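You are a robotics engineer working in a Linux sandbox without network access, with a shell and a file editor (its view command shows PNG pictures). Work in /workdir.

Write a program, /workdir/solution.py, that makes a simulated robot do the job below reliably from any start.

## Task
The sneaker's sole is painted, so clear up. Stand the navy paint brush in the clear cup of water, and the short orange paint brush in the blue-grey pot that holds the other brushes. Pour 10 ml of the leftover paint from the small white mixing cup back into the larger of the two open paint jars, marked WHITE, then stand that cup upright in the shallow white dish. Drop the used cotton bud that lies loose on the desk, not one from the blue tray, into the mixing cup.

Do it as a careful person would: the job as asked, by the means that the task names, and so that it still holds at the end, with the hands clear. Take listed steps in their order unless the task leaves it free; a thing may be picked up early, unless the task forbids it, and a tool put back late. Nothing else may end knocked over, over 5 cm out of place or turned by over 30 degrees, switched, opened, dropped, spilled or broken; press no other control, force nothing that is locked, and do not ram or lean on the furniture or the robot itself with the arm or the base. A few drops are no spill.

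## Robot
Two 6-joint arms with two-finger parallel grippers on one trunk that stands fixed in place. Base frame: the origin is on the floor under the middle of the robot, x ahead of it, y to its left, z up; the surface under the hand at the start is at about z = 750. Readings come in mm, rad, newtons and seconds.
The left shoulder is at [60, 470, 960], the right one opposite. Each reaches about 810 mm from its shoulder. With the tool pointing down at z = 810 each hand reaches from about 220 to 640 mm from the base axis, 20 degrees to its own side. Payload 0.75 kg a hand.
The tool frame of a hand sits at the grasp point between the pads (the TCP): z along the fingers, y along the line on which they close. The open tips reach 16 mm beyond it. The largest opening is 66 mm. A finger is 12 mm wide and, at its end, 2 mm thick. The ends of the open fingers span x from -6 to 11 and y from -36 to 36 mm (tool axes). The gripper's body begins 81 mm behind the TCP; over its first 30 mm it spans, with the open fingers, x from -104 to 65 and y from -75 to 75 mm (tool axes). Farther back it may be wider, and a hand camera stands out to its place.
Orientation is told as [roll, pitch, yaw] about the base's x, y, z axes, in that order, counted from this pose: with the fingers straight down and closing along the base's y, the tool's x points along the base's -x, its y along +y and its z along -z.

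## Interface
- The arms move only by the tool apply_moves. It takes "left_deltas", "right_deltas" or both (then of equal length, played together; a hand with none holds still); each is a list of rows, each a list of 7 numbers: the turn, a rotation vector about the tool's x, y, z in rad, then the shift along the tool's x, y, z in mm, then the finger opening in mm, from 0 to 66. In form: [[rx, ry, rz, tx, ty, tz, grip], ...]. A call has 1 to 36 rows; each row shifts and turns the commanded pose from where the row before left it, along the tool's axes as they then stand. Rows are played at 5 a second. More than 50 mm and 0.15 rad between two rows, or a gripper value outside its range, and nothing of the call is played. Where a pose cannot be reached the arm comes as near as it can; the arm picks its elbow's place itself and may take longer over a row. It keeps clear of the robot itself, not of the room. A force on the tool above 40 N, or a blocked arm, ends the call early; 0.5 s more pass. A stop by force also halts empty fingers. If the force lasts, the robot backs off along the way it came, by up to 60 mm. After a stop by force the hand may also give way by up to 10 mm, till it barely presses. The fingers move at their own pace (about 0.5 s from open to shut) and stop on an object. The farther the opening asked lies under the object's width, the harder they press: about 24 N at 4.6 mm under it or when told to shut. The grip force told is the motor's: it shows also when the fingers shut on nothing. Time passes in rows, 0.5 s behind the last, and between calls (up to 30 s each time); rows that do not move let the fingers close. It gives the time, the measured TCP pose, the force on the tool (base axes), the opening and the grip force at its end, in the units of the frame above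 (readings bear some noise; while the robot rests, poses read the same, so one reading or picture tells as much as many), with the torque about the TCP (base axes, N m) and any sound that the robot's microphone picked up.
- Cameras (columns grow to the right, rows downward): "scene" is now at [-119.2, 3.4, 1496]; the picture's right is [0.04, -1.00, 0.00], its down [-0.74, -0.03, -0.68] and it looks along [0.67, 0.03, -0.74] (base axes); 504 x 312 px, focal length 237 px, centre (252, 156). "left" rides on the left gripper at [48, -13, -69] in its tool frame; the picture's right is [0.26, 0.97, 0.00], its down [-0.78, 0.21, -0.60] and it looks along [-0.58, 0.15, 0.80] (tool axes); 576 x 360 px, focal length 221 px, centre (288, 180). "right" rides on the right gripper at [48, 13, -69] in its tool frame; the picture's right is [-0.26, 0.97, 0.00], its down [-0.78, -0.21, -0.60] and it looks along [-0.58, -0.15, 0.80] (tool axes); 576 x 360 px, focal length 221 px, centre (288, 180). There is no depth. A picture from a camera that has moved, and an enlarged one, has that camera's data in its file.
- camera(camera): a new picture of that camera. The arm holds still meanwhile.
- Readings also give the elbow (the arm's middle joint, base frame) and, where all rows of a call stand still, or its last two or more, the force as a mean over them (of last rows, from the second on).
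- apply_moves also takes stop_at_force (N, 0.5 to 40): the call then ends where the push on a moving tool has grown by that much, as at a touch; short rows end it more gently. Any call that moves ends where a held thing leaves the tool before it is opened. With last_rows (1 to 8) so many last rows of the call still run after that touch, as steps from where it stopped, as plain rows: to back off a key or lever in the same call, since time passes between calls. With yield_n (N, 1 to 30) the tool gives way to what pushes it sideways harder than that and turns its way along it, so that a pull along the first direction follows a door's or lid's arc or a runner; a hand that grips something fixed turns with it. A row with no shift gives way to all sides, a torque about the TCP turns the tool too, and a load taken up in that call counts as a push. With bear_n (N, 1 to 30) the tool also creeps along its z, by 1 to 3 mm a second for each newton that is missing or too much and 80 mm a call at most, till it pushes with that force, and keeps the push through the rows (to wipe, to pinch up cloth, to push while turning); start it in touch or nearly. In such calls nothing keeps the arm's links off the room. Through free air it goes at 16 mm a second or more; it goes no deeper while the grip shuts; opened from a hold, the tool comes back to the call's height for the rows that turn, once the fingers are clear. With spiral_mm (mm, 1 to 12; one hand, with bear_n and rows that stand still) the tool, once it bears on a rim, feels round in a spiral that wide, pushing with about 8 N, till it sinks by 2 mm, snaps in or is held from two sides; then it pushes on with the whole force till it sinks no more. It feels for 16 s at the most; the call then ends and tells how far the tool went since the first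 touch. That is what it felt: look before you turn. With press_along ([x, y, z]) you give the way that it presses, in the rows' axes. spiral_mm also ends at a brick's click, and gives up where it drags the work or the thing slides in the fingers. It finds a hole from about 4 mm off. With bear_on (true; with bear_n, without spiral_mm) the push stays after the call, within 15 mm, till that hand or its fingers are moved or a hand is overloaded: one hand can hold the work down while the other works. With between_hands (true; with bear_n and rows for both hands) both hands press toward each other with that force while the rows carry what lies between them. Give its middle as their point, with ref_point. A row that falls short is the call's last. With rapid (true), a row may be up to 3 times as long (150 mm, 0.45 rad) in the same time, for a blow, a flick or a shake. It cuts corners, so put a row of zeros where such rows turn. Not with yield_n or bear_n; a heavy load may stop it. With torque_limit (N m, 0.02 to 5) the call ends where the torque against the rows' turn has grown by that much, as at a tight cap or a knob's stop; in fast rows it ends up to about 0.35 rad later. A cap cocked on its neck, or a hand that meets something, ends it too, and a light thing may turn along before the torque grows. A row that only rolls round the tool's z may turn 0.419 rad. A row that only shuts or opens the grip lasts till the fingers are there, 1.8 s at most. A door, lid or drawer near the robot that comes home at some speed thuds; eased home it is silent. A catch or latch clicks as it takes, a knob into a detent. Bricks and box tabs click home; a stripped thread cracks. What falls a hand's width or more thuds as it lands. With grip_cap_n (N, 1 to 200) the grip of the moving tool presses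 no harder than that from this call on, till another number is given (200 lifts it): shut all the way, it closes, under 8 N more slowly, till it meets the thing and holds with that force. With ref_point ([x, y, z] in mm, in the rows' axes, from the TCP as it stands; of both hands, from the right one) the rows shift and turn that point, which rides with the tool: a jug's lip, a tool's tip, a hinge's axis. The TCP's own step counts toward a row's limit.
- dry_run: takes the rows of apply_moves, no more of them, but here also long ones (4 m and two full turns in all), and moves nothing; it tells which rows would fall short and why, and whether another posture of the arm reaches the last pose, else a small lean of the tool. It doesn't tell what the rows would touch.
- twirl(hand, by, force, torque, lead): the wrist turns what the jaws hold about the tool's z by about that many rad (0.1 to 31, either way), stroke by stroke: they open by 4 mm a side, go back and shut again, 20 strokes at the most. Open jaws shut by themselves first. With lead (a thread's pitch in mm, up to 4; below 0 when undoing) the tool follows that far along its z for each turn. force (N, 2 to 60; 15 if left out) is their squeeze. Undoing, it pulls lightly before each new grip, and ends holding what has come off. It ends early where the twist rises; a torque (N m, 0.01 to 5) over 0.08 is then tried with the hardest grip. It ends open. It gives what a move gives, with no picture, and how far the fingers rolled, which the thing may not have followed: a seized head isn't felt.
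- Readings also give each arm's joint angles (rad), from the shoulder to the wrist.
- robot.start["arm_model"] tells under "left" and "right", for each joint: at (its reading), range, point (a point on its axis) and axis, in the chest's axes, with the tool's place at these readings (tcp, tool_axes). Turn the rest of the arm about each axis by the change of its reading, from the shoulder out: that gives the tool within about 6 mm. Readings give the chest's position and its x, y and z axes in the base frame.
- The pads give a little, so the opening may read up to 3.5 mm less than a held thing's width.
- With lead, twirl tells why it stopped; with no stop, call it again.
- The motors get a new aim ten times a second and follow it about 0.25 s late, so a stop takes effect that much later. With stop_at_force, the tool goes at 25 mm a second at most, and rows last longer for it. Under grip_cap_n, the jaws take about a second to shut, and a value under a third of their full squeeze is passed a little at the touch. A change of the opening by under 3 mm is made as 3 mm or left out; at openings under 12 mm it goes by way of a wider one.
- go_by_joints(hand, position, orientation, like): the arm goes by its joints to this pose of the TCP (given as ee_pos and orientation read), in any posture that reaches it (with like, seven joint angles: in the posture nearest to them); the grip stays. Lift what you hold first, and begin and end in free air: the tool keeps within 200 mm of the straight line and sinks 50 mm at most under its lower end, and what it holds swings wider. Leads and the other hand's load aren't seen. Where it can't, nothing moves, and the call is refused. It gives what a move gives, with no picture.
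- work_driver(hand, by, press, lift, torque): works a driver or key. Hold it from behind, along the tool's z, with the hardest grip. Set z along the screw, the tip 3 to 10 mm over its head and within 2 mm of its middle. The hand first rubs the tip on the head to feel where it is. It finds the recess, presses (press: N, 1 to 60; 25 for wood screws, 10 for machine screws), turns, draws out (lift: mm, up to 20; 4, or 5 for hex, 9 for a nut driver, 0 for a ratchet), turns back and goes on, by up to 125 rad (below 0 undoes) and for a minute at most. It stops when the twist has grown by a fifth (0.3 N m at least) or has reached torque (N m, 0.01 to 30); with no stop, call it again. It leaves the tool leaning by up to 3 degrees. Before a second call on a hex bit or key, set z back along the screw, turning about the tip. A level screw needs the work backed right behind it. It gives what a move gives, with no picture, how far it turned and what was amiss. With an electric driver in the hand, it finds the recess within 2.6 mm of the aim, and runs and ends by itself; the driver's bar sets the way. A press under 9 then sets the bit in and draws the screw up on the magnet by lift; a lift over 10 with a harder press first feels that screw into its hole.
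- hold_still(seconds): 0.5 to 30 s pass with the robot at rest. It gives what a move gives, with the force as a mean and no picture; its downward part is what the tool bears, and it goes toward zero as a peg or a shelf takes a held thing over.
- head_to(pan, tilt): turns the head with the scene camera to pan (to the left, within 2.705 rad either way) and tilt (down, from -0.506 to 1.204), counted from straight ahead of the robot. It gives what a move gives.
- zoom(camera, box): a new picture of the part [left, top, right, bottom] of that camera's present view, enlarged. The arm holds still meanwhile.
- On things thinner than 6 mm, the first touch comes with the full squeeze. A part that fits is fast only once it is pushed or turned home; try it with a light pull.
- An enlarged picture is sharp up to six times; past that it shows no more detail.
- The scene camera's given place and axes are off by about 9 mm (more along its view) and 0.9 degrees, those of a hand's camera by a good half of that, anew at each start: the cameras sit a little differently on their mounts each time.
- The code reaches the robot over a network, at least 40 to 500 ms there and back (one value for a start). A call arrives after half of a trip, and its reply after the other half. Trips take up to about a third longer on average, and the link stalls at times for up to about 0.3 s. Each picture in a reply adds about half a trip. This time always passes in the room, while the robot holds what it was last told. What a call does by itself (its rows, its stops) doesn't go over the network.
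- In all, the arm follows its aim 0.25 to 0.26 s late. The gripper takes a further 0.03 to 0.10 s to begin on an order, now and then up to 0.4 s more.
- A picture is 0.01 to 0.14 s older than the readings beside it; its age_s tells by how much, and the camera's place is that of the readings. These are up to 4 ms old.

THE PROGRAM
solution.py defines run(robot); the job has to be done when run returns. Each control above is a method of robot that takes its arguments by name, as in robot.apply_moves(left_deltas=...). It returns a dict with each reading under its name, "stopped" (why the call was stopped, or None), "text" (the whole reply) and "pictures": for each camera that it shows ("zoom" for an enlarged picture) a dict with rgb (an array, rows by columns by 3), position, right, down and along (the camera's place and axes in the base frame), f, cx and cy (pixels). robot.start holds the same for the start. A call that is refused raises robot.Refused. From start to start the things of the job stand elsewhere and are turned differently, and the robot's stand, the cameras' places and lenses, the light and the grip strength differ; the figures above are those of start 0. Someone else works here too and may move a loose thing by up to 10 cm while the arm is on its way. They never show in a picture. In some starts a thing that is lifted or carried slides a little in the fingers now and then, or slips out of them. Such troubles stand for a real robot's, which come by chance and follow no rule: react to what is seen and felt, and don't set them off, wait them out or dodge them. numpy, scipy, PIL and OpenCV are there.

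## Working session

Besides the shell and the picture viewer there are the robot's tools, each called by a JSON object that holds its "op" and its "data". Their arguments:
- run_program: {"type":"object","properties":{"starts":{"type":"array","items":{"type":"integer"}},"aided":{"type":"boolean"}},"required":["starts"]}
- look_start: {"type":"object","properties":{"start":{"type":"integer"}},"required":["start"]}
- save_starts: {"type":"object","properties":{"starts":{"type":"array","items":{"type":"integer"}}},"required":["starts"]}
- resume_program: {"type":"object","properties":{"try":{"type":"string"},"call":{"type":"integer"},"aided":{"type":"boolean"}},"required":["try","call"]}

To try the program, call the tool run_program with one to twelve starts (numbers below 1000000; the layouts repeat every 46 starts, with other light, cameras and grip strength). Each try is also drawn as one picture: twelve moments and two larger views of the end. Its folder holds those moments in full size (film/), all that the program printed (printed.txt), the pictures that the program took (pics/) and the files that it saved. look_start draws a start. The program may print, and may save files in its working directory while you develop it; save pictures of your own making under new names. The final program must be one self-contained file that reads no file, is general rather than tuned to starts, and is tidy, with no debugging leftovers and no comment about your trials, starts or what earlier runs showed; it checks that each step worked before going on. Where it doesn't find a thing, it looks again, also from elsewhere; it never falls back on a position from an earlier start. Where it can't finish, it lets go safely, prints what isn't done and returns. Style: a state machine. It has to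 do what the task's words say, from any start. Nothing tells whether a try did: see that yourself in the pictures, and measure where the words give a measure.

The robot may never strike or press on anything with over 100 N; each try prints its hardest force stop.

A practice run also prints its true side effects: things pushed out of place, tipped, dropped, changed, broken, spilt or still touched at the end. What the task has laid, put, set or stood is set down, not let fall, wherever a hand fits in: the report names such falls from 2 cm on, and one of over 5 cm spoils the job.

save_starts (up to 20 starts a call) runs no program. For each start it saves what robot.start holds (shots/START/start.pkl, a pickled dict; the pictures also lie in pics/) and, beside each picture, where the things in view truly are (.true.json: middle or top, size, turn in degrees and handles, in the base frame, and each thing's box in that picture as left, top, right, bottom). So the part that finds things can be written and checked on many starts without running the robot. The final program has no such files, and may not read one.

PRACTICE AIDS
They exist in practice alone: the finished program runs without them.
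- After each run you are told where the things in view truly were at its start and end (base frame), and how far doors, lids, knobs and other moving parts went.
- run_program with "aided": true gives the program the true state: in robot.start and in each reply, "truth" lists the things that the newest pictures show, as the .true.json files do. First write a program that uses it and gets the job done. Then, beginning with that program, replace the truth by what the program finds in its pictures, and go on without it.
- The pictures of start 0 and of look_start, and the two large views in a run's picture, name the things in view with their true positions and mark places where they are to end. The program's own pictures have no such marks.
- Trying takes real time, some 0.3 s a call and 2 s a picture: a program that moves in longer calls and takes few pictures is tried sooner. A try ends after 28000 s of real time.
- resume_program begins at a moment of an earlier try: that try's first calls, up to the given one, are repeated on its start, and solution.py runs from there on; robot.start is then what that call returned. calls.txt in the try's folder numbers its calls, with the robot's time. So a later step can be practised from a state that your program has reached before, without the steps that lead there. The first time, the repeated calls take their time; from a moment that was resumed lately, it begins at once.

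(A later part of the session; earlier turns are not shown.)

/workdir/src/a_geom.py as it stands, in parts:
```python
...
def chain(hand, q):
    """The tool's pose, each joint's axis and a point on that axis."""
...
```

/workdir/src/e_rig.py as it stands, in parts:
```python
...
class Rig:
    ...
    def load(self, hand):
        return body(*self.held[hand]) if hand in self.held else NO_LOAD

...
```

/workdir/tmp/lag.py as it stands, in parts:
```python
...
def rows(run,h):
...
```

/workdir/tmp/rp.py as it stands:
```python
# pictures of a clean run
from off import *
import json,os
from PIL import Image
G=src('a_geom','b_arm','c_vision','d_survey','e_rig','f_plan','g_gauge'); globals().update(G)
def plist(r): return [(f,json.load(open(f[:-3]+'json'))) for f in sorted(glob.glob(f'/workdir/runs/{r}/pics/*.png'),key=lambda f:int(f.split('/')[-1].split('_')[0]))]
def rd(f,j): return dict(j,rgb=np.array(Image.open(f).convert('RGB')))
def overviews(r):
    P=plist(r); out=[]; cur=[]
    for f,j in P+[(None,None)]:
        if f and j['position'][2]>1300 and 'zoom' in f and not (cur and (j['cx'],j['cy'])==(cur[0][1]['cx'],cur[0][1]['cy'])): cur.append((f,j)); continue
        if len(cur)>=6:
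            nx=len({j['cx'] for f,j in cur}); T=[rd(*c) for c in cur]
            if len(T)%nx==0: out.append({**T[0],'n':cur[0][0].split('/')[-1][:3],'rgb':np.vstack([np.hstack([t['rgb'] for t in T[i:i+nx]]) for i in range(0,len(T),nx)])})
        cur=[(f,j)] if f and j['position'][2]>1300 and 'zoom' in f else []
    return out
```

```bash
cd /workdir && cat src/h_job.py
```

```text
# ---------------------------------------------------------------------------- the job

DOSE = 10.0              # ml
TILT_PER_ML = 2.2 * DEG  # by which the cup is tipped further for more paint
TRIES = 12               # mishaps after which a chore is given up
LEAST_SCORE = {NAVY: 0.42, ORANGE: 0.42, BUD: 0.75}   # other long edges can pass for a stick


class Job:
    """The state machine: each state is a method that gives the next one."""

    def __init__(self, robot):
        self.robot, self.rig = robot, Rig(robot)
        self.planner = Planner(self.rig)
        self.chores, self.undone = list(CHORES), []
        self.on_desk = [*CAPS, POT, GLASS, NAVY, ORANGE, CUP, JAR, DISH]   # what the head looks for
        self.overview, self.calibrated = None, []
        self.hints = {}              # thing: where it was last, if it has been looked for at all
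        self.grasp, self.relaying = None, False
        self.offered = False         # whether a brush that has left the hand may be in its vessel
        self.way_out = None          # a hand and the pose by which it leaves a tight place
        self.doubtful = []           # vessels that have been found but not yet looked into
        self.refuted = []            # things and places where they were not to be had
        self.sights = {}             # vessel: close pictures of it, posed in its own frame
        self.levels = {}             # vessel: the height of its paint before any is poured
        self.tilts, self.poured = [], False
        self.mishaps = self.relays = 0

    def run(self):
        state = self.wake
        while state:
            try:
                state = state()
            except (Trouble, self.robot.Refused, ValueError) as trouble:   # the last is a fit that broke down
                print(f"trouble: {trouble}")
                if isinstance(trouble, Missing):
                    self.refuted.append((trouble.thing, self.survey.spot(trouble.thing)))
                    self.forget(trouble.thing)
                self.mishaps += 1
                state = self.recover if self.mishaps < 2 * TRIES else self.stop if self.rig.held else None
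        for words in self.undone + [chore.words for chore in self.chores]:
            print(f"not done: {words}")

    @property
    def survey(self):
        return self.rig.survey

    @property
    def chore(self):
        return self.chores[0]

    # -------- finding things

    def wake(self):
        for hand, arm in self.rig.arms.items():
            arm.go_afresh(PARKED[hand])
        self.robot.head_to(pan=0, tilt=0.95)
        self.rig.wide = View(self.robot.camera(camera="scene")["pictures"]["scene"])
        return self.look_over

    def look_over(self):
        """With the arms out of the way, the head finds whatever is not where it was."""
        rig, survey = self.rig, self.survey
        for hand in SIDE:
            rig.park(hand)
        shot, view = rig.head_view(WORK_AREA)
        lost = [thing for thing in self.on_desk if thing not in survey.marks
                or not trace(view, thing, lying_at(survey.state(thing)), 3.0).clear]
        for thing in lost:
            self.forget(thing)
        for pale in (False, True, False):   # what is found corrects the camera's pose for the next round
            for thing in lost:
                if (thing.colour == "white") == pale and thing not in survey.marks:
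                    self.locate(view, thing, find(view, thing, WORK_AREA))
            survey.absorb(shot, [view], lost)
        rig.clutter = clutter_columns(view)
        for thing in survey.marks:
            if isinstance(thing, Round):
                rig.clutter = outside(rig.clutter, survey.state(thing), thing.girth + 12)
        if POT in lost:
            rig.standing[POT] = ANY_BRUSHES
        self.overview = view
        return self.choose

    def forget(self, thing):
        if thing in self.survey.marks:
            self.hints[thing] = [self.survey.state(thing)[:2]]
            del self.survey.marks[thing]

    def locate(self, view, thing, candidates):
        """Marks a thing at the first of these places that shows it clearly and that no other thing takes.

        A place that has been refuted comes last, and after a second time not at all.
        """
        others = [(self.survey.spot(other), other.girth) for other in self.survey.marks if isinstance(other, Round)]

        def refusals(state):
            return sum(other is thing and np.linalg.norm(state[:2] - spot[:2]) < 25 for other, spot in self.refuted)

        for score, state in sorted(candidates, key=lambda candidate: refusals(candidate[1])):
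            free = refusals(state) < 2 and all(np.linalg.norm(state[:2] - spot[:2]) > girth for spot, girth in others)
            if free and score > LEAST_SCORE.get(thing, -1) and trace(view, thing, lying_at(state), 4.0).clear:
                self.survey.mark(thing, state)
                if thing not in CAPS:
                    self.rig.unseen = outside(self.rig.unseen, state, 150)
                if thing in (GLASS, CUP, JAR, DISH) and thing not in self.doubtful:
                    self.doubtful.append(thing)
                return True
        return False

    def calibrate(self, hand):
        spots = sorted((self.survey.spot(thing, 30) for thing in self.survey.marks),
                       key=lambda spot: np.linalg.norm(spot[:2] - [380, 150 * SIDE[hand]]))
        if len(spots) < 4:
            raise Trouble("the head makes out too little on the desk")
        first = self.mishaps % min(3, len(spots) - 3)   # each new attempt looks elsewhere
        self.rig.calibrate(hand, np.mean(spots[first:first + 4], 0))
        self.calibrated.append(hand)
        return self.look_over

    def examine(self, vessel):
        """Looks into a vessel from three sides, with the arm that will work there, and measures the cup's paint."""
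        rig, views = self.rig, []
        hand = nearer_hand(self.survey.spot(POT if vessel is GLASS else JAR) if {POT, JAR} <= set(self.survey.marks)
                           else self.survey.spot(vessel))
        rig.arms[hand].grip = OPEN
        for turn, distance in ((0, 190), (-55, 140), (55, 140)):
            spot = self.survey.spot(vessel, vessel.height - 10)
            rig.travel(hand, rig.viewpoint(hand, spot, turn * DEG, 15 * DEG, distance + 0.5 * (vessel.height - 45)))
            try:
                views.append(self.survey.around(vessel, rig.close_up(hand, vessel)[1]))
            except Missing:
                continue
        if not views:
            raise Missing(vessel)
        self.sights[vessel] = views
        if vessel is CUP and not self.tilts:
            self.levels[CUP] = paint_height(views, CUP)
        return self.choose

    def search(self, thing):
        """Looks for a thing with the hands' cameras, all over the desk if need be.

        Where it is suspected they look from three sides, since the desk's glare may hide it from one.
        """
        rig, last = self.rig, self.hints.setdefault(thing, [])

        def closer(places):
            return [(middle[:2], 70, turn) for middle in places for turn in (0, 60, -60)]

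        suspects = find(rig.mask_things(self.overview), thing, WORK_AREA)[:3]
        sweep = sorted(np.column_stack(combinations((280, 420, 560), range(-450, 451, 150))),
                       key=lambda middle: np.linalg.norm(middle - (last or [WORK_AREA.middle])[0]))
        looks = closer([state for score, state in suspects if thing is not BUD or score > 0.65] + last)
        looks += [(middle, 115, 0) for middle in sweep]
        while looks:
            middle, half, turn = looks.pop(0)
            spot, area = np.r_[middle, DESK], Area(middle, (half, half))
            hand, turn = nearer_hand(spot), turn + (0, 20, -20)[self.mishaps % 3]
            rig.arms[hand].grip = OPEN
            try:
                pose = rig.viewpoint(hand, spot, turn * DEG, -10 * DEG, 165 + half)
            except Trouble:
                continue
            rig.travel(hand, pose)
            view = rig.mask_things(rig.look(hand, detail=area.corners(0))[-1 if thing is BUD else 0])
            candidates = find(view, thing, area)
            if self.locate(view, thing, candidates):
                return self.choose
            if half > 100 and thing is BUD:
                looks = closer([state for _, state in candidates[:1]]) + looks
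        if thing is BUD and self.chore.thing is not BUD:
            return self.choose
        self.refuted.clear()
        self.mishaps += TRIES // 3 + 1
        raise Trouble(f"the {thing.name} is nowhere to be seen")

    def sticks_in(self, hand, vessel, thing, end):
        """Looks into a vessel, from several sides if need be; gives balls round the sticks of this kind in it."""
        rig = self.rig
        rig.arms[hand].grip = OPEN
        for turn, tilt in ((0, 0), (60, -15), (-60, -15), (30, 15)):
            spot = self.survey.spot(vessel, vessel.height)
            rig.travel(hand, rig.viewpoint(hand, spot, turn * DEG, tilt * DEG, 100 + 1.3 * vessel.height))
            whole, close = rig.close_up(hand, vessel, 2.2)
            desk = whole.desk_colour(Area(spot, (150, 150)))
            sticks = leaning_sticks(self.survey.around(vessel, close), desk, vessel, thing, end)
            found = [balls for clarity, balls in sticks if clarity > 0.45]
            if found:
                return np.vstack(found)
        return NO_LOAD

    def inspect_pot(self):
        self.rig.standing[POT] = self.sticks_in(nearer_hand(self.survey.spot(POT)), POT, OTHER_BRUSH, -1)
        return self.choose

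    # -------- choosing and picking up

    def choose(self):
        rig = self.rig
        if not self.chores:
            return None
        if self.mishaps >= TRIES:
            return self.lay_down if rig.held else self.give_up
        for hand in SIDE:
            if hand not in self.calibrated:
                return partial(self.calibrate, hand)
        while self.doubtful and not rig.held:
            vessel = self.doubtful.pop()
            if vessel in self.survey.marks:
                return partial(self.examine, vessel)
        chore = self.chore
        pouring = chore.thing is CUP and not self.poured
        if self.offered and not rig.held and chore.vessel in self.survey.marks:
            return self.verify_stick
        for thing in [chore.vessel] + [JAR] * pouring + [chore.thing] * (not rig.held):
            if thing not in self.survey.marks:
                return self.lay_down if rig.held else partial(self.search, thing)
        if POT in self.survey.marks and rig.standing[POT] is ANY_BRUSHES:
            if not rig.held:
                return self.inspect_pot
            if chore.vessel is POT:
                return self.lay_down
        if rig.held:
            return self.delivery()
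        if BUD not in self.hints:
            return partial(self.search, BUD)
        if pouring and CUP not in self.levels:
            return partial(self.examine, CUP)
        if chore.thing is NAVY and BUD in self.survey.marks:
            self.planner.reserve(CHORES[-1])
        cost, self.grasp = self.planner.best_grasp(chore, True, pouring)
        self.relaying = False
        if cost > 14 + 10 * self.relays:
            least, grasp = self.planner.best_grasp(chore)
            if cost - least > 10 and self.relays < 2:
                self.grasp, self.relaying = grasp, True
        if self.grasp is None:
            raise Missing(chore.thing, "cannot be taken")
        return self.pick

    def delivery(self):
        if self.relaying:
            return self.lay_down
        if isinstance(self.chore.thing, Stick):
            return self.insert
        return self.stand_cup if self.poured else self.pour

    def pick(self):
        rig, thing, grasp = self.rig, self.chore.thing, self.grasp
        hand, arm = grasp.hand, rig.arms[grasp.hand]

        def taking(height):
            return shifted(lying_at(self.survey.state(thing)) @ grasp.tool, height * UP)

        arm.grip, planned = OPEN, taking(APPROACH)
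        rig.travel(hand, planned, within=3)
        rig.look(hand, thing)
        if gap(planned, taking(APPROACH))[0] > 10:
            self.mishaps += 1
            return self.choose
        self.way_out = hand, taking(APPROACH + 15)
        arm.set_grip(grasp.opening)
        rig.slide(hand, taking(22), within=2.5)
        if isinstance(thing, Stick):
            rig.slide(hand, taking(7), 6)
            arm.touch_down()
            if abs(grasp.tool[2, 1]) > 0.1:   # the lower finger of a banked hand rises as it closes
                arm.set_grip(grasp.opening - 12)
                arm.touch_down()
            arm.set_grip(0, grip_cap_n=6)
            arm.set_grip(0, grip_cap_n=200)
        else:
            rig.slide(hand, taking(1), 6, within=2.5)
            arm.set_grip(0, grip_cap_n=10)
        rig.held[hand] = thing, grasp.hold
        tucked = PLATFORM_EDGE + 18 - place(lying_at(self.survey.state(thing)), hull(thing))[:, 0].min()
        self.forget(thing)
        if thing in self.on_desk:
            self.on_desk.remove(thing)
        if tucked > 0:
            self.way_out = hand, shifted(self.way_out[1], tucked * AHEAD)
            rig.slide(hand, shifted(rig.tool(hand), 14 * UP), 6)
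            rig.slide(hand, shifted(rig.tool(hand), tucked * AHEAD), 6)
        self.leave()
        self.check_hold(rig.picture(hand)[1])
        return self.delivery()

    def leave(self):
        if self.way_out:
            (hand, pose), self.way_out = self.way_out, None
            self.rig.slide(hand, pose, 9)

    def check_hold(self, view, head=None):
        """Makes sure that the thing is in the hand, and finds how it sits there; tells how far its foot has shifted.

        For a stick that takes the head's picture as well.
        """
        rig, hand = self.rig, self.grasp.hand
        (thing, hold), width = rig.held[hand], rig.arms[hand].width
        views = [view.posed(self.survey.mount(hand))]
        views[0].clear = np.ones_like(view.clear)
        if thing is not CUP:
            rig.mask_fingers(hand, views[0], width)
        if head:
            views.append(head.posed(np.linalg.inv(rig.tool(hand)) @ head.pose))
        clarity, found = fit_hold(views, thing, hold)
        if width < (40 if thing is CUP else 1.5):
            self.let_go(OPEN)
            raise Trouble(f"the {thing.name} is not in the hand")
        foot = np.zeros(3) if thing is CUP else thing.axis(self.grasp.end * thing.length / 2)
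        shift = np.linalg.norm(place(found, foot) - place(hold, foot))
        watched = head and views[1].sees(place(found, thing.outline()[0])).mean() > 0.4
        if clarity < 0.4 or not (thing is CUP or watched and shift > 7):
            return 0.0
        rig.held[hand] = thing, found
        return shift

    def let_go(self, opening):
        """Opens the fingers; the thing counts as lying on the desk till it is seen in its vessel."""
        hand = self.grasp.hand
        thing = self.rig.held.pop(hand)[0]
        if thing is not BUD:
            self.on_desk.append(thing)
        self.rig.arms[hand].set_grip(opening)

    # -------- delivering sticks

    def watch(self, vessel, thing):
        """The head's picture of a vessel and of the stick over it; the vessel must not be gone."""
        spot = self.survey.spot(vessel)
        view = self.rig.head_view(Area(spot, (60, 60)), vessel.height + 0.7 * thing.length)[1]
        seen = trace(view, vessel, lying_at(self.survey.state(vessel)), 5.0)
        if seen.shown > 0.4 and seen.quality < 0.55:
            raise Trouble(f"the {vessel.name} does not show where it was")
        return view

    def insert(self):
        rig, chore, hand = self.rig, self.chore, self.grasp.hand
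        self.offered = chore.thing is not BUD
        for _ in range(4):
            hold = rig.held[hand][1]
            poses = self.planner.insertion(hand, chore, hold, self.grasp.end)[1]
            if poses is None:
                return self.lay_down
            over, low = poses
            rig.travel(hand, over, within=4)
            if not self.check_hold(rig.look(hand)[0], self.watch(chore.vessel, chore.thing)):
                break
        else:
            raise Trouble(f"the {chore.thing.name} keeps shifting in the fingers")
        self.way_out = hand, over
        rig.slide(hand, low, 8, within=4)
        self.watch(chore.vessel, chore.thing)
        self.let_go(AJAR + 8)
        rig.arms[hand].rest(1.0)
        self.way_out = hand, shifted(low, -55 * low[:3, 2])
        self.leave()
        if chore.thing is NAVY:
            top = heading(bearing(-(low @ hold)[:3, 0]))
            rig.standing[GLASS] = rod(5 * UP - 23 * top, 171 * UP + 87 * top, 12)
        return self.verify_stick

    def verify_stick(self):
        rig, chore = self.rig, self.chore
        found = self.sticks_in(self.grasp.hand, chore.vessel, chore.thing, self.grasp.end)
        self.offered = False
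        if not len(found):
            raise Trouble(f"the {chore.thing.name} does not show in the {chore.vessel.name}")
        self.forget(chore.thing)
        rig.standing[chore.vessel] = np.vstack([found, rig.standing[POT]]) if chore.vessel is POT else found
        return self.next_chore

    # -------- pouring

    def approach(self, vessel, plan):
        """Brings the cup to where its hand sees the vessel over the lip; gives the direction and that pose."""
        rig, hand = self.rig, self.grasp.hand
        way = plan(hand, rig.held[hand][1])[1]
        if way is None:
            raise Trouble(f"the cup cannot be brought to the {vessel.name}")
        yaw, ready = way
        self.leave()
        rig.travel(hand, upright(ready) @ np.linalg.inv(rig.held[hand][1]))
        self.way_out = hand, rig.tool(hand)
        self.check_hold(rig.picture(hand)[1])
        self.carry([ready], 12, 4)
        return yaw, ready, self.look_past_cup(vessel)

    def look_past_cup(self, vessel):
        whole, close = self.rig.close_up(self.grasp.hand, vessel, 4.0)
        self.check_hold(whole)
        return self.survey.around(vessel, close)

    def carry(self, cups, step, within=None, slack=0.25 * DEG):
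        """Moves the held cup through these poses."""
        rig, hand = self.rig, self.grasp.hand
        tools = [rig.tool(hand), *(np.array(cups) @ np.linalg.inv(rig.held[hand][1]))]
        path = [q for start, end in itertools.pairwise(tools) for q in rig.straight(hand, start, end)]
        rig.arms[hand].follow(paced(hand, path, step), slack)
        if within:
            rig.arms[hand].settle(path[-1], within)

    def cup_tilt(self):
        hand = self.grasp.hand
        return np.arccos((self.rig.tool(hand) @ self.rig.held[hand][1])[2, 2])

    def pour(self):
        """Tips the cup over the jar to a tilt at which just the rest should stay in it, and measures the dose."""
        rig, hand = self.rig, self.grasp.hand
        if not self.tilts:
            self.tilts.append(dosing_tilt(self.levels[CUP]))
        wanted = self.tilts[-1]
        yaw, ready, view = self.approach(JAR, self.planner.pour)
        if JAR not in self.levels:
            self.levels[JAR] = paint_height([view, *self.sights.get(JAR, [])], JAR)

        def arc(tilt, back=0.0):
            return tipped(JAR, self.survey.spot(JAR), yaw, tilt, back)

        tilts = np.linspace(READY, wanted - 1.5 * DEG, 9)
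        self.carry([arc(tilts[0], 30), arc(tilts[2], 20)], 12, 3)
        self.look_past_cup(JAR)
        self.carry([arc(tilts[2])], 8, 3)
        self.carry([arc(tilt) for tilt in tilts[3:]], 10)
        for _ in range(3):
            self.check_hold(rig.picture(hand)[1])
            if self.cup_tilt() > wanted - 0.7 * DEG:
                break
            self.carry([arc(wanted)], 10, slack=0.6 * DEG)
        rig.arms[hand].rest(5)
        self.carry([arc(tilt) for tilt in tilts[-2:2:-1]], 14)
        rig.arms[hand].rest(5)   # for the last drop on the lip
        self.carry([*map(arc, tilts[2::-1]), ready], 14, 4)
        level = paint_height([self.look_past_cup(JAR)], JAR)
        dose = JAR.volume(self.levels[JAR], level)
        if dose < 0.93 * DOSE and level < JAR.height - 4 and len(self.tilts) < 5:
            self.tilts.append(wanted + TILT_PER_ML * min(DOSE - dose, 2.5))
            return self.pour
        print(f"by its level the jar has got {dose:.1f} ml")
        if abs(dose - DOSE) > 0.2 * DOSE:
            self.undone.append(f"pour just {DOSE:.0f} ml of paint back")
        self.poured, self.mishaps = True, 0
        self.leave()
        return self.stand_cup

    def stand_cup(self):
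        rig, hand = self.rig, self.grasp.hand
        yaw = self.approach(DISH, self.planner.setting)[0]
        spot = self.survey.spot(DISH)
        self.carry([frame(rot_z(yaw), spot + 50 * UP)], 12, 3)
        self.way_out = hand, rig.tool(hand)
        self.check_hold(rig.picture(hand)[1])
        self.carry([frame(rot_z(yaw), spot + 20 * UP)], 8, 2)
        toe = place(np.linalg.inv(rig.held[hand][1]), finger_corners(52, 1))[:, 2].min()
        self.carry([frame(rot_z(yaw), spot + max(DISH.bore[0][0] - 0.5, DISH.height + 5 - toe) * UP)], 4)
        self.let_go(59)
        rig.slide(hand, shifted(rig.tool(hand), 12 * UP), 6)
        rig.arms[hand].grip = OPEN
        self.survey.mark(CUP_IN_DISH, self.survey.state(DISH))
        self.way_out = hand, shifted(rig.tool(hand), 45 * UP)
        self.leave()
        return self.verify_cup

    def verify_cup(self):
        """Sees, from several sides if need be, that the cup stands in the dish."""
        rig, hand, survey = self.rig, self.grasp.hand, self.survey
        spot, floor = survey.spot(DISH), DISH.bore[0][0]
        for turn in (0, 60, -60):
            rig.travel(hand, rig.viewpoint(hand, spot + 40 * UP, turn * DEG, 3 * DEG, 150))
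            view = rig.look(hand, detail=spot + hull(CUP_IN_DISH) * [1.3, 1.3, 1.1])[1]
            cup = trace(view, CUP_IN_DISH, lying_at(survey.state(DISH)), 8.0)
            view.hide(survey.spot(CUP_IN_DISH, floor) + hull(CUP), 1)
            if cup.clear and trace(view, DISH, lying_at(survey.state(DISH)), 5.0).clear:
                break
        else:
            del survey.marks[CUP_IN_DISH]
            raise Trouble("the cup does not show in the dish")
        del survey.marks[DISH]
        self.on_desk[self.on_desk.index(DISH)] = CUP_IN_DISH
        return self.next_chore

    # -------- going on

    def lay_down(self):
        """Lays the thing on a free place of the desk, from where it is easier to take."""
        rig, hand = self.rig, self.grasp.hand
        thing, hold = rig.held[hand]
        state = self.planner.laying(self.grasp, self.chore, hold)[1]
        if state is None:
            raise Trouble(f"there is no place to lay the {thing.name} down")
        low = lying_at(state) @ np.linalg.inv(hold)
        rig.travel(hand, shifted(low, APPROACH * UP), within=4)
        rig.look(hand)
        self.way_out = hand, shifted(low, (APPROACH + 15) * UP)
        rig.slide(hand, shifted(low, 12 * UP), 8, within=3)
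        rig.slide(hand, shifted(low, (thing is not CUP) * 2 * UP), 4)
        self.let_go(self.grasp.opening)
        self.survey.mark(thing, state)
        self.relays, self.offered = self.relays + 1, False
        self.leave()
        if thing in (NAVY, ORANGE):   # in full view it shows best which way round it lies
            self.forget(thing)
        return self.look_over

    def stop(self):
        """Lowers what is still in the hand as far as there is room, lets go of it and draws back."""
        rig, hand = self.rig, self.grasp.hand
        start, obstacles, load = rig.tool(hand), rig.obstacles(), rig.load(hand)
        low = start
        while rig.clearance(hand, rig.joints(hand, low), obstacles, load=load) > 5 \
                and (place(low, load[:, :3])[:, 2] - load[:, 3]).min() > DESK + 3:
            low = shifted(low, -4 * UP)
        try:
            rig.slide(hand, low, 8)
        finally:
            self.let_go(self.grasp.opening)
        rig.slide(hand, start)

    def next_chore(self):
        thing = self.chores.pop(0).thing
        if thing in self.on_desk and thing not in self.survey.marks:
            self.on_desk.remove(thing)
        self.rig.shunned.clear()
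        self.mishaps, self.relays, self.offered = 0, 0, False
        return self.look_over

    def give_up(self):
        self.undone.append(self.chore.words)
        if self.chore.thing is CUP:   # the bud must not end in paint that is still to go back
            self.undone.append(self.chores.pop().words)
        return self.next_chore

    def recover(self):
        """Gets clear, sees whether the thing is still in the hand, and takes stock of the desk."""
        rig = self.rig
        rig.shunned += [rig.tool(hand) for hand in SIDE if not rig.is_parked(hand)]
        for hand, arm in rig.arms.items():
            if arm.grip == 0 and hand not in rig.held:
                arm.set_grip(self.grasp.opening)
        self.leave()
        for hand in list(rig.held):
            self.check_hold(rig.picture(hand)[1])
        if self.chores and self.chore.thing is BUD:
            self.forget(BUD)
        return self.look_over


def dosing_tilt(level):
    """The tilt at which nearly the dose has run out of a cup that was filled to this height."""
    return (74.0 + 2.4 * (21.3 - level)) * DEG


def nearer_hand(spot):
    return "left" if spot[1] > 0 else "right"


def run(robot):
    Job(robot).run()
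```

```bash
cd /workdir && cat > tmp/t18.py <<'EOF'
from rp import *
import sys
np.set_printoptions(suppress=True,linewidth=220)
for r in sys.argv[1:]:
    L=pickle.load(open(f'/workdir/runs/{r}/log.pkl','rb')); print('##',r)
    st=[i for i,(n,k,o) in enumerate(L) if isinstance(o,dict) and o.get('stopped')]
    for s in st:
      print('--')
      for i in range(s-9,s+1):
        n,k,o=L[i]
        if n!='apply_moves': continue
        h='left' if 'left_deltas' in k else 'right'; q=np.delete(o[h+'_joint angles'],2)
        tool,_,points=chain(h,q); rows=np.array(k[h+'_deltas'])
        print(i,len(rows),(tool[:3,:3]@rows[:,3:6].sum(0)).round(1),rows[-1,6],k.get('grip_cap_n'),o[h+'_ee_pos'],o[h+'_contact_force'],o[h+'_grip_width'],o[h+'_gripper_force'],'z',tool[:3,2].round(2),'y',tool[:3,1].round(2))
EOF
./py tmp/t18.py 037_start95 037_start193; cat runs/037_start95/printed.txt; ls runs/037_start95 | head; grep -n "grasp\|Grasp" runs/037_start95/dbg.txt | head -20
```

```text
## 037_start95
--
117 4 [  2.5   3.6 -21.2] 24.0 None [259.4, -235.8, 790.1] [1.4, 0.4, 5.9] 23.8 0.0 z [-0.02 -0.01 -1.  ] y [-0.8  -0.61  0.02]
118 5 [  0.4   0.3 -15.5] 24.0 None [259.0, -235.1, 775.3] [2.5, 0.7, 6.3] 23.8 0.0 z [-0.02 -0.01 -1.  ] y [-0.8  -0.6   0.02]
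119 1 [-0. -0. -2.] 24.0 None [258.9, -235.5, 773.6] [2.7, 1.1, 6.1] 23.8 0.1 z [-0.02 -0.01 -1.  ] y [-0.8  -0.6   0.02]
120 1 [-0. -0. -2.] 24.0 None [258.9, -235.3, 771.1] [1.2, 1.6, 6.8] 23.8 0.0 z [-0.02 -0.01 -1.  ] y [-0.8  -0.6   0.02]
121 1 [-0. -0. -2.] 24.0 None [259.2, -235.1, 768.9] [1.7, 2.3, 6.9] 23.8 0.1 z [-0.02 -0.01 -1.  ] y [-0.8  -0.6   0.02]
122 1 [-0. -0. -2.] 24.0 None [259.1, -235.0, 767.7] [2.1, 1.7, 13.8] 24.0 0.8 z [-0.02 -0.01 -1.  ] y [-0.8  -0.6   0.02]
123 1 [-0. -0. -2.] 24.0 None [259.1, -235.0, 767.7] [-1.5, -2.4, 16.0] 24.0 1.4 z [-0.02 -0.01 -1.  ] y [-0.8  -0.6   0.02]
124 1 [0.  0.  2.8] 24.0 None [259.1, -235.0, 767.7] [-1.7, -2.0, 10.6] 24.2 1.0 z [-0.02 -0.01 -1.  ] y [-0.8  -0.6   0.02]
125 3 [-0. -0.  0.] 0.0 6 [255.9, -237.5, 767.8] [-4.4, -5.5, 14.7] 13.6 4.8 z [-0.03 -0.02 -1.  ] y [-0.8  -0.6   0.03]
126 3 [-0. -0.  0.] 0.0 200 [256.4, -236.6, 767.7] [-0.9, -3.1, -1.7] 7.6 0.2 z [-0.02 -0.02 -1.  ] y [-0.8  -0.6   0.03]
--
142 4 [ -0.5 -12.7 -23.5] 26.67949192431123 None [267.7, -247.6, 791.1] [1.9, 4.8, 6.4] 26.8 0.0 z [ 0.11 -0.12 -0.99] y [ 0.61  0.79 -0.02]
143 5 [ -1.5   0.1 -15.3] 26.67949192431123 None [266.0, -248.0, 775.3] [3.0, 4.2, 6.1] 26.8 0.1 z [ 0.12 -0.12 -0.99] y [ 0.62  0.79 -0.02]
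144 1 [-0.  0. -2.] 26.67949192431123 None [265.6, -248.3, 774.0] [3.5, 3.5, 6.2] 26.8 0.0 z [ 0.12 -0.12 -0.99] y [ 0.62  0.79 -0.02]
145 1 [-0.  0. -2.] 26.67949192431123 None [265.7, -248.2, 772.3] [3.6, 3.3, 6.8] 26.8 0.2 z [ 0.12 -0.12 -0.99] y [ 0.62  0.79 -0.02]
146 1 [-0. -0. -2.] 26.67949192431123 None [265.3, -248.6, 770.1] [1.4, 2.0, 6.7] 26.8 0.0 z [ 0.12 -0.12 -0.99] y [ 0.61  0.79 -0.02]
147 1 [-0. -0. -2.] 26.67949192431123 None [265.6, -248.4, 769.1] [1.5, 2.9, 11.6] 27.0 1.6 z [ 0.12 -0.12 -0.98] y [ 0.62  0.79 -0.02]
148 1 [ 0.  0. -2.] 26.67949192431123 None [265.8, -248.2, 769.1] [-2.5, 0.4, 20.9] 27.6 2.3 z [ 0.13 -0.12 -0.98] y [ 0.61  0.79 -0.02]
149 1 [-0.   0.   3.8] 26.67949192431123 None [265.7, -248.4, 769.0] [0.2, 1.8, 11.4] 27.2 1.5 z [ 0.13 -0.12 -0.98] y [ 0.61  0.79 -0.02]
150 3 [ 0.  0. -0.] 0.0 6 [264.0, -250.2, 769.1] [-3.2, -2.3, 11.9] 19.6 3.9 z [ 0.12 -0.13 -0.98] y [ 0.61  0.79 -0.03]
151 3 [ 0.  0. -0.] 0.0 200 [264.4, -249.5, 769.0] [1.2, 0.8, -1.1] 8.0 0.0 z [ 0.12 -0.12 -0.98] y [ 0.61  0.79 -0.02]
--
166 4 [  0.7   0.6 -23.3] 26.67949192431123 None [249.6, -239.9, 791.2] [3.2, 3.8, 6.3] 26.8 0.1 z [-0.18  0.06 -0.98] y [-0.37 -0.93  0.01]
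167 5 [  0.5   0.7 -14.2] 26.67949192431123 None [248.9, -239.2, 777.1] [3.7, 2.8, 6.1] 26.8 0.0 z [-0.18  0.06 -0.98] y [-0.37 -0.93  0.01]
168 1 [ 0. -0. -2.] 26.67949192431123 None [248.4, -239.6, 774.5] [1.0, 0.2, 5.7] 26.8 0.0 z [-0.19  0.06 -0.98] y [-0.37 -0.93  0.01]
169 1 [ 0. -0. -2.] 26.67949192431123 None [248.6, -239.2, 772.7] [3.3, 3.1, 6.3] 26.8 0.0 z [-0.18  0.06 -0.98] y [-0.37 -0.93  0.01]
170 1 [ 0. -0. -2.] 26.67949192431123 None [248.6, -239.5, 771.1] [3.0, 2.9, 6.4] 26.8 0.0 z [-0.18  0.06 -0.98] y [-0.37 -0.93  0.01]
171 1 [ 0. -0. -2.] 26.67949192431123 None [248.4, -239.2, 770.3] [2.4, 2.4, 12.7] 27.2 1.1 z [-0.18  0.06 -0.98] y [-0.37 -0.93  0.01]
172 1 [ 0. -0. -2.] 26.67949192431123 None [248.5, -239.1, 770.3] [-0.3, -3.3, 18.7] 27.6 1.0 z [-0.18  0.06 -0.98] y [-0.37 -0.93  0.01]
173 1 [-0.   0.   3.8] 26.67949192431123 None [248.5, -239.1, 770.2] [-0.5, -3.1, 11.3] 27.4 1.7 z [-0.18  0.06 -0.98] y [-0.37 -0.93  0.01]
174 3 [ 0. -0. -0.] 0.0 6 [247.5, -241.4, 770.1] [2.0, -2.5, 15.2] 18.4 4.0 z [-0.19  0.06 -0.98] y [-0.37 -0.93  0.02]
175 3 [ 0. -0. -0.] 0.0 200 [248.0, -240.5, 770.1] [-0.2, 1.0, -0.3] 5.6 0.1 z [-0.19  0.06 -0.98] y [-0.38 -0.93  0.01]
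## 037_start193
--
116 1 [ 0. -0. -2.] 26.67949192431123 None [254.4, -402.6, 770.4] [4.3, 2.2, 6.8] 27.0 0.0 z [-0.09 -0.16 -0.98] y [-0.85  0.53 -0.01]
117 1 [ 0. -0. -2.] 26.67949192431123 None [253.9, -402.4, 768.7] [5.3, 0.1, 7.2] 27.0 0.0 z [-0.09 -0.16 -0.98] y [-0.85  0.53 -0.01]
118 1 [-0. -0. -2.] 26.67949192431123 None [253.6, -402.9, 766.0] [2.7, 0.0, 11.1] 27.0 0.1 z [-0.09 -0.16 -0.98] y [-0.85  0.53 -0.01]
119 1 [-0. -0. -2.] 26.67949192431123 None [253.7, -403.1, 765.9] [1.7, 0.4, 17.5] 26.6 0.0 z [-0.09 -0.16 -0.98] y [-0.85  0.53 -0.01]
120 1 [0.  0.  1.9] 26.67949192431123 None [253.7, -403.1, 765.9] [1.8, -2.7, 9.3] 26.6 0.0 z [-0.09 -0.16 -0.98] y [-0.84  0.53 -0.01]
121 3 [-0.  0. -0.] 0.0 6 [253.3, -402.6, 765.9] [4.0, 0.2, 3.0] 5.0 7.1 z [-0.09 -0.16 -0.98] y [-0.85  0.53 -0.01]
122 3 [-0.  0. -0.] 0.0 200 [253.4, -402.6, 765.9] [-0.6, 0.1, 1.3] 4.7 19.8 z [-0.09 -0.16 -0.98] y [-0.85  0.53 -0.01]
123 5 [ 2.2  0.3 20.3] 0.0 None [253.5, -403.4, 780.4] [8.3, 4.7, -10.9] 4.7 20.1 z [-0.08 -0.16 -0.98] y [-0.85  0.53 -0.01]
124 1 [-0. -0.  0.] 0.0 None [252.9, -403.6, 780.5] [7.1, 3.6, -10.0] 4.7 20.1 z [-0.09 -0.16 -0.98] y [-0.85  0.53 -0.01]
125 8 [12.3  4.  50.5] 0.0 None [259.2, -401.7, 829.9] [1.1, 2.5, 0.8] 0.0 16.5 z [-0.07 -0.16 -0.98] y [-0.84  0.54 -0.03]
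--
140 3 [-0. -0.  0.] 24.0 None [259.8, -413.7, 810.9] [3.5, 1.3, 4.3] 24.5 0.0 z [-0.08 -0.17 -0.98] y [ 0.87 -0.5   0.01]
141 4 [ -0.2  -0.1 -22.8] 24.0 None [260.3, -413.2, 788.8] [4.4, 1.6, 6.6] 24.5 0.0 z [-0.07 -0.16 -0.98] y [ 0.87 -0.49  0.01]
142 5 [ -0.5   0.2 -15.4] 24.0 None [259.8, -413.4, 773.3] [4.2, 0.3, 7.0] 24.5 0.0 z [-0.07 -0.16 -0.98] y [ 0.87 -0.49  0.02]
143 1 [ 0.  0. -2.] 24.0 None [259.7, -413.3, 772.2] [4.5, 0.3, 7.3] 24.5 0.0 z [-0.07 -0.16 -0.98] y [ 0.87 -0.49  0.02]
144 1 [-0.  0. -2.] 24.0 None [259.2, -413.5, 770.0] [2.0, 1.8, 7.0] 24.5 0.1 z [-0.08 -0.17 -0.98] y [ 0.87 -0.49  0.01]
145 1 [ 0.  0. -2.] 24.0 None [259.5, -413.6, 767.5] [3.4, 2.5, 7.3] 24.5 0.2 z [-0.07 -0.16 -0.98] y [ 0.87 -0.49  0.01]
146 1 [ 0.  0. -2.] 24.0 None [259.8, -413.8, 767.2] [0.4, 1.0, 22.6] 24.8 1.3 z [-0.07 -0.16 -0.98] y [ 0.87 -0.49  0.02]
147 1 [-0.  -0.   1.9] 24.0 None [259.7, -413.8, 767.1] [2.2, -0.1, 19.3] 24.8 0.7 z [-0.07 -0.16 -0.98] y [ 0.87 -0.49  0.02]
148 3 [ 0. -0. -0.] 0.0 6 [258.9, -413.1, 767.2] [-0.6, 3.8, 21.6] 22.3 4.5 z [-0.07 -0.16 -0.98] y [ 0.87 -0.49  0.01]
149 3 [ 0. -0. -0.] 0.0 200 [257.4, -412.2, 767.2] [0.2, -1.9, 2.2] 5.8 0.0 z [-0.08 -0.16 -0.98] y [ 0.87 -0.49  0.01]
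trouble: the right arm was stopped: stopped in row 2 (right hand): the force on the tool passed its limit at 40 N (the readings are from after the stop); the commanded pose is now the measured one
trouble: the right arm was stopped: stopped in row 2 (right hand): the force on the tool passed its limit at 40 N (the readings are from after the stop); the commanded pose is now the measured one
trouble: the right arm was stopped: stopped in row 2 (right hand): the force on the tool passed its limit at 40 N (the readings are from after the stop); the commanded pose is now the measured one
by its level the jar has got 9.8 ml
calls.txt
dbg.txt
film
film.png
log.pkl
pics
printed.txt
solution.py
34:   grasp right  tilt 0 bank 0 skew 0 1
42:   grasp right  tilt 10 bank 0 skew 15 1
50:   grasp right  tilt 10 bank 0 skew 15 1
58:   grasp right  tilt 0 bank 0 skew 15 1
75:   grasp right  tilt -20 bank 0 skew 0 -1
92:   grasp left  tilt 28 bank 0 skew 77 1
121:   grasp left  tilt 30 bank 0 skew 10 -1
```

```bash
cd /workdir && cat src/f_plan.py
```

```text
# ---------------------------------------------------------------------------- planning

@dataclass(frozen=True)
class Chore:
    """A thing and the vessel that it goes into."""
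    words: str
    thing: object
    vessel: Round
    ends: tuple = (1,)     # the end of a stick that may go down: 1 its head, -1 its tail
    grips: tuple = ()      # from that end to where the fingers take it, the best first
    hover: float = 0.0     # from that end to the vessel's floor as they let go
    lean: float = 0.0


CHORES = [
    Chore("stand the navy brush in the cup of water", NAVY, GLASS, (1,), (135,), 4, 24 * DEG),
    Chore("stand the orange brush in the brush pot", ORANGE, POT, (-1,), (113,), 7, 16 * DEG),
    Chore("pour 10 ml of paint back and stand the mixing cup in the dish", CUP, DISH),
    Chore("drop the cotton bud into the mixing cup", BUD, CUP_IN_DISH, (1, -1), (47, 58), 20, 20 * DEG),
]
AJAR = 24.0        # the opening round a stick
APPROACH = 45.0    # the height above a grasp from which the thing gets a last look
READY = 35 * DEG   # a tilt of the cup at which no paint runs out


@dataclass
class Grasp:
    hand: str
    tool: np.ndarray    # where the fingers close, in the frame of the lying thing
    hold: np.ndarray    # the thing's pose in the tool frame from then on
    end: int
    opening: float


def stick_grasps(chore, grips):
    """Costs, tool poses, holds, lower ends and openings of the grasps with the fingertips on the desk.

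    The fingers point to the stick's lower end or, turned `about`, away from it.  As they close they
    turn it by `skew`, though they may ride up on it if the hand is tilted, or tipped sideways by `bank`.
    """
    skews = np.arange(-70, 71, 10) if chore.thing is BUD else np.array([-15, 0, 15])
    end, grip, about, tilt, skew, bank = combinations(
        chore.ends, grips, (0, 180), np.r_[-30:41:10, 45, 50], skews, (-10, 0, 10))
    costs = np.abs(np.abs(tilt) - 15) / 40 + (skew / 35) ** 2 + (bank / 5) ** 2 + about / 360 \
        + ((np.abs(tilt) > 10) + 2 * (bank != 0)) * np.maximum(np.abs(skew) - 15, 0) / 1.5 + 3 * (tilt > 45) \
        + (np.abs(grip - grips[0]) / 6).clip(0, 2)
    yaw, tilt, skew, bank = (180 * (end < 0) + about) * DEG, tilt * DEG, skew * DEG, bank * DEG
    spot = np.outer(end * (chore.thing.length / 2 - grip), AHEAD)
    toe = np.outer(1.4 + 6.9 * np.sign(tilt), AHEAD) + TIP[2] * UP
    tools = frame(rot_z(yaw + skew) @ rot(np.outer(bank, AHEAD)) @ tool_axes(0, tilt), spot, toe)
    return costs, tools, np.linalg.inv(frame(tool_axes(yaw, tilt), spot, toe)), end, AJAR + 10 * np.abs(np.tan(skew))


def cup_grasps():
    """The same for the cup, taken on both sides of its rim; in a hold its x is where the fingers point."""
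    tilt, yaw, end, opening = combinations(np.array([28, 36, 44, 52]) * DEG, COMPASS, [1], [OPEN])
    return (((tilt / DEG - 32) / 20) ** 2, frame(tool_axes(yaw, tilt), CUP.height * UP),
            np.linalg.inv(frame(tool_axes(0, tilt), CUP.height * UP)), end, opening)


def leaning(thing, end, foot, azimuth, lean, roll=0.0):
    """The pose(s) of a stick that stands on one end at `foot`, its top toward `azimuth`."""
    return frame(rot_z(azimuth) @ rot_y(lean) @ rot_z(roll) @ rot_y(end * np.pi / 2), foot,
                 thing.axis(end * thing.length / 2))


def tipped(vessel, spot, yaw, tilt, back=0.0):
    """The pose(s) of the cup with its lip just over a vessel, or `back` from it, tilted toward `yaw`."""
    above = np.clip(25 * np.tan(np.clip(85 * DEG - tilt, 0, 1.4)) + 8, 12, 56)
    lip = spot + np.multiply.outer(vessel.height + above, UP) - (3 + back) * heading(yaw)
    return frame(rot_z(yaw) @ rot_y(tilt), lip, [CUP.radius, 0, CUP.height])


def upright(cup):
    """The pose(s) of a tilted cup when set upright about its rim."""
    rim = cup[..., :3, 3] + CUP.height * cup[..., :3, 2]
    return frame(rot_z(bearing(cup[..., :3, 1]) - np.pi / 2), rim, CUP.height * UP)


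class Planner:
    """Chooses grasps and the poses in which to deliver a thing; each choice comes with its cost."""

    def __init__(self, rig):
        self.rig = rig
        self.reserved = NO_LOAD   # balls where an arm will have to be for the bud

    def reserve(self, chore):
        """Notes the room that an arm needs to pick this chore's thing up."""
        rig, grasp = self.rig, self.best_grasp(chore)[1]
        if grasp:
            tool = lying_at(rig.survey.state(chore.thing)) @ grasp.tool
            postures = [rig.joints(grasp.hand, shifted(tool, up * UP)) for up in (0, APPROACH)]
            self.reserved = np.vstack([rig.balls(grasp.hand, q, OPEN)[1] for q in postures])

    def best_grasp(self, chore, whole=False, pouring=False):
        return min((self.grasp(hand, chore, whole, pouring) for hand in SIDE), key=lambda plan: plan[0])

    def grasp(self, hand, chore, whole, pouring):
        """The easiest grasp; for the `whole` chore if so told, else just to pick the thing up."""
        rig, thing, onward = self.rig, chore.thing, {}
        if isinstance(thing, Stick):
            grips = chore.grips if whole or thing is BUD else thing.length * np.array([0.5, 0.3, 0.7])
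            costs, tools, holds, ends, openings = stick_grasps(chore, grips)
        else:
            costs, tools, holds, ends, openings = cup_grasps()
        lying, obstacles = lying_at(rig.survey.state(thing)), rig.obstacles([thing])
        poses, room = lying @ tools, min(4.0, distance_to(body(thing, lying), obstacles) - 1)

        def surcharge(index, path):
            cost = max(rig.crowding(hand, path[:1], obstacles, openings[index]),
                       rig.crowding(hand, path[1:], obstacles, OPEN))
            if isinstance(thing, Stick):   # it is not to push anything aside as the fingers turn it
                swept = [body(thing, pose) for pose in between(lying, poses[index] @ holds[index], (0.5, 1))]
                cost += max(0.0, room - distance_to(np.vstack(swept), obstacles))
            key = tuple(ends[index] * holds[index, :3, 0].round(2) + 0.0)
            if whole and cost < np.inf and key not in onward:
                if isinstance(thing, Stick):
                    onward[key] = self.insertion(hand, chore, holds[index], ends[index])[0]
                else:
                    onward[key] = self.setting(hand, holds[index])[0] + (pouring and self.pour(hand, holds[index])[0])
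            return cost + onward.get(key, 0)

        cost, index = rig.easiest(hand, costs, np.stack([poses, shifted(poses, APPROACH * UP)], 1), surcharge)
        return cost, None if index is None else Grasp(hand, tools[index], holds[index], ends[index], openings[index])

    def insertion(self, hand, chore, hold, end):
        """Tool poses with a stick's lower end just over the vessel, and just over its floor."""
        rig, vessel = self.rig, chore.vessel
        (floor, narrow), (rim, wide) = vessel.bore[0], vessel.bore[-1]
        spot, others = rig.survey.spot(vessel), rig.standing.get(vessel, NO_LOAD)
        azimuth, lean, aside = combinations(COMPASS, chore.lean + np.array([-12, -6, 0, 6]) * DEG,
                                            (0, -20, 20) if len(others) else (0,))
        slope = np.tan(lean)[:, None]
        rising = heading(azimuth) * slope + UP
        foot = floor * UP + aside[:, None] * heading(azimuth + np.pi / 2) \
            - heading(azimuth) * (slope * (rim - floor) - wide + narrow) / 2
        shaft = foot + np.linspace(0, 1.5 * (rim - floor), 16)[:, None, None] * rising
        free = (vessel.inner_radius(shaft[:11, :, 2]) - np.linalg.norm(shaft[:11, :, :2], axis=2)).min(0)
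        for *middle, radius in others:
            free = np.minimum(free, np.linalg.norm(shaft - middle, axis=2).min(0) - radius)
        costs = np.where(free > 6, np.abs(lean - chore.lean) / (15 * DEG) + 3 * np.clip(1 - free / 14, 0, 1), np.inf)
        if chore.thing is NAVY:   # its long handle is not to hang over later work
            handle = np.stack([spot + out * heading(azimuth) + up * UP for out, up in ((45, 110), (85, 170))])
            for thing in {POT, CUP, JAR, BUD} & set(rig.survey.marks):
                apart = np.linalg.norm((rig.survey.spot(thing) - handle[1])[:, :2], axis=1)
                costs += 6 * np.clip(1 - apart / 200, 0, 1) ** 2
            apart = np.linalg.norm(handle[:, :, None] - self.reserved[:, :3], axis=3) - self.reserved[:, 3]
            costs += 10 * np.clip(1 - apart.min((0, 2), initial=50) / 50, 0, 1.2) ** 2
        way, roll = combinations(np.flatnonzero(costs < np.inf), COMPASS)
        low = leaning(chore.thing, end, spot + (foot + chore.hover * rising)[way], azimuth[way], lean[way], roll) \
            @ np.linalg.inv(hold)
        poses = np.stack([shifted(low, (rim + 25 - floor - chore.hover) * rising[way]), low], 1)
        obstacles, opening = rig.obstacles([chore.thing]), spot + vessel.outline()[0]
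        along = end * (chore.thing.length / 2 - np.linspace(0, 0.8 * chore.grips[0], 8))
        lower_part = place(hold, chore.thing.axis(along))

        def surcharge(index, path):
            watched = np.vstack([opening[::4], place(poses[index, 0], lower_part)])
            return rig.crowding(hand, path[::-1], obstacles, AJAR + 8) + 6 * rig.hiding(hand, path[0], watched)

        cost, index = rig.easiest(hand, costs[way] + 1.5 * (1 + low[:, 2, 2]), poses, surcharge)
        return cost, None if index is None else poses[index]

    def facing(self, hand, hold, vessel, working):
        """How the cup gets to a vessel most easily: the direction, and the pose from which it has a last look.

        `working` holds the cup's poses at the vessel, each for all directions.
        """
        rig, spot = self.rig, self.rig.survey.spot(vessel)
        around, others = rig.obstacles([CUP, DISH] if vessel is DISH else [CUP]), rig.obstacles([CUP, vessel])
        way, higher = combinations(range(len(COMPASS)), (0.0, 30.0, 60.0))
        back = 42 + vessel.radius + 1.2 * higher[:, None]
        ready = tipped(vessel, spot + np.outer(higher, UP), COMPASS[way], READY, back)
        cups = np.stack([upright(ready), ready, *(poses[way] for poses in working)], 1)

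        def surcharge(_, path):
            return max(rig.crowding(hand, path, around, 52), rig.crowding(hand, path, others, 52, body(CUP, hold)))

        tools = cups @ np.linalg.inv(hold)
        far = np.linalg.norm(rig.joints(hand, tools[:, 0]) - rig.arms[hand].q, axis=1) * (hand in rig.held)
        cost, index = rig.easiest(hand, higher / 40 + far / 4, tools, surcharge)
        return cost, None if index is None else (COMPASS[way[index]], ready[index])

    def pour(self, hand, hold):
        spot = self.rig.survey.spot(JAR)
        return self.facing(hand, hold, JAR, [tipped(JAR, spot, COMPASS, tilt) for tilt in (READY, 60 * DEG, 82 * DEG)])

    def setting(self, hand, hold):
        spot = self.rig.survey.spot(DISH)
        return self.facing(hand, hold, DISH, [frame(rot_z(COMPASS), spot + up * UP) for up in (50, DISH.bore[0][0])])

    def laying(self, grasp, chore, hold):
        """Where on the desk to lay a thing down, handy for the arm that is nearer to its vessel."""
        rig, thing, hand = self.rig, chore.thing, grasp.hand
        goal = rig.survey.spot(chore.vessel)
        base = min(map(shoulder, SIDE), key=lambda point: np.linalg.norm(point - goal))
        states = np.column_stack(combinations(np.arange(290, 450, 30), np.arange(-350, 351, 35), COMPASS))
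        lying = lying_at(states)
        outward = (lying[:, :3, 3] - base) * [1, 1, 0]
        costs = 3 * (1 - grasp.end * (unit(outward) * lying[:, :3, 0]).sum(1)) * isinstance(thing, Stick) \
            + np.abs(np.linalg.norm(outward, axis=1) - 470) / 50
        obstacles, low = rig.obstacles([thing]), lying @ np.linalg.inv(hold)

        def surcharge(index, path):
            room = distance_to(body(thing, lying[index]), obstacles)
            return np.inf if room < 15 else (50 - room) / 8 + rig.crowding(hand, path, obstacles, grasp.opening)

        cost, index = rig.easiest(hand, costs, np.stack([shifted(low, APPROACH * UP), low], 1), surcharge)
        return cost, None if index is None else states[index]
```

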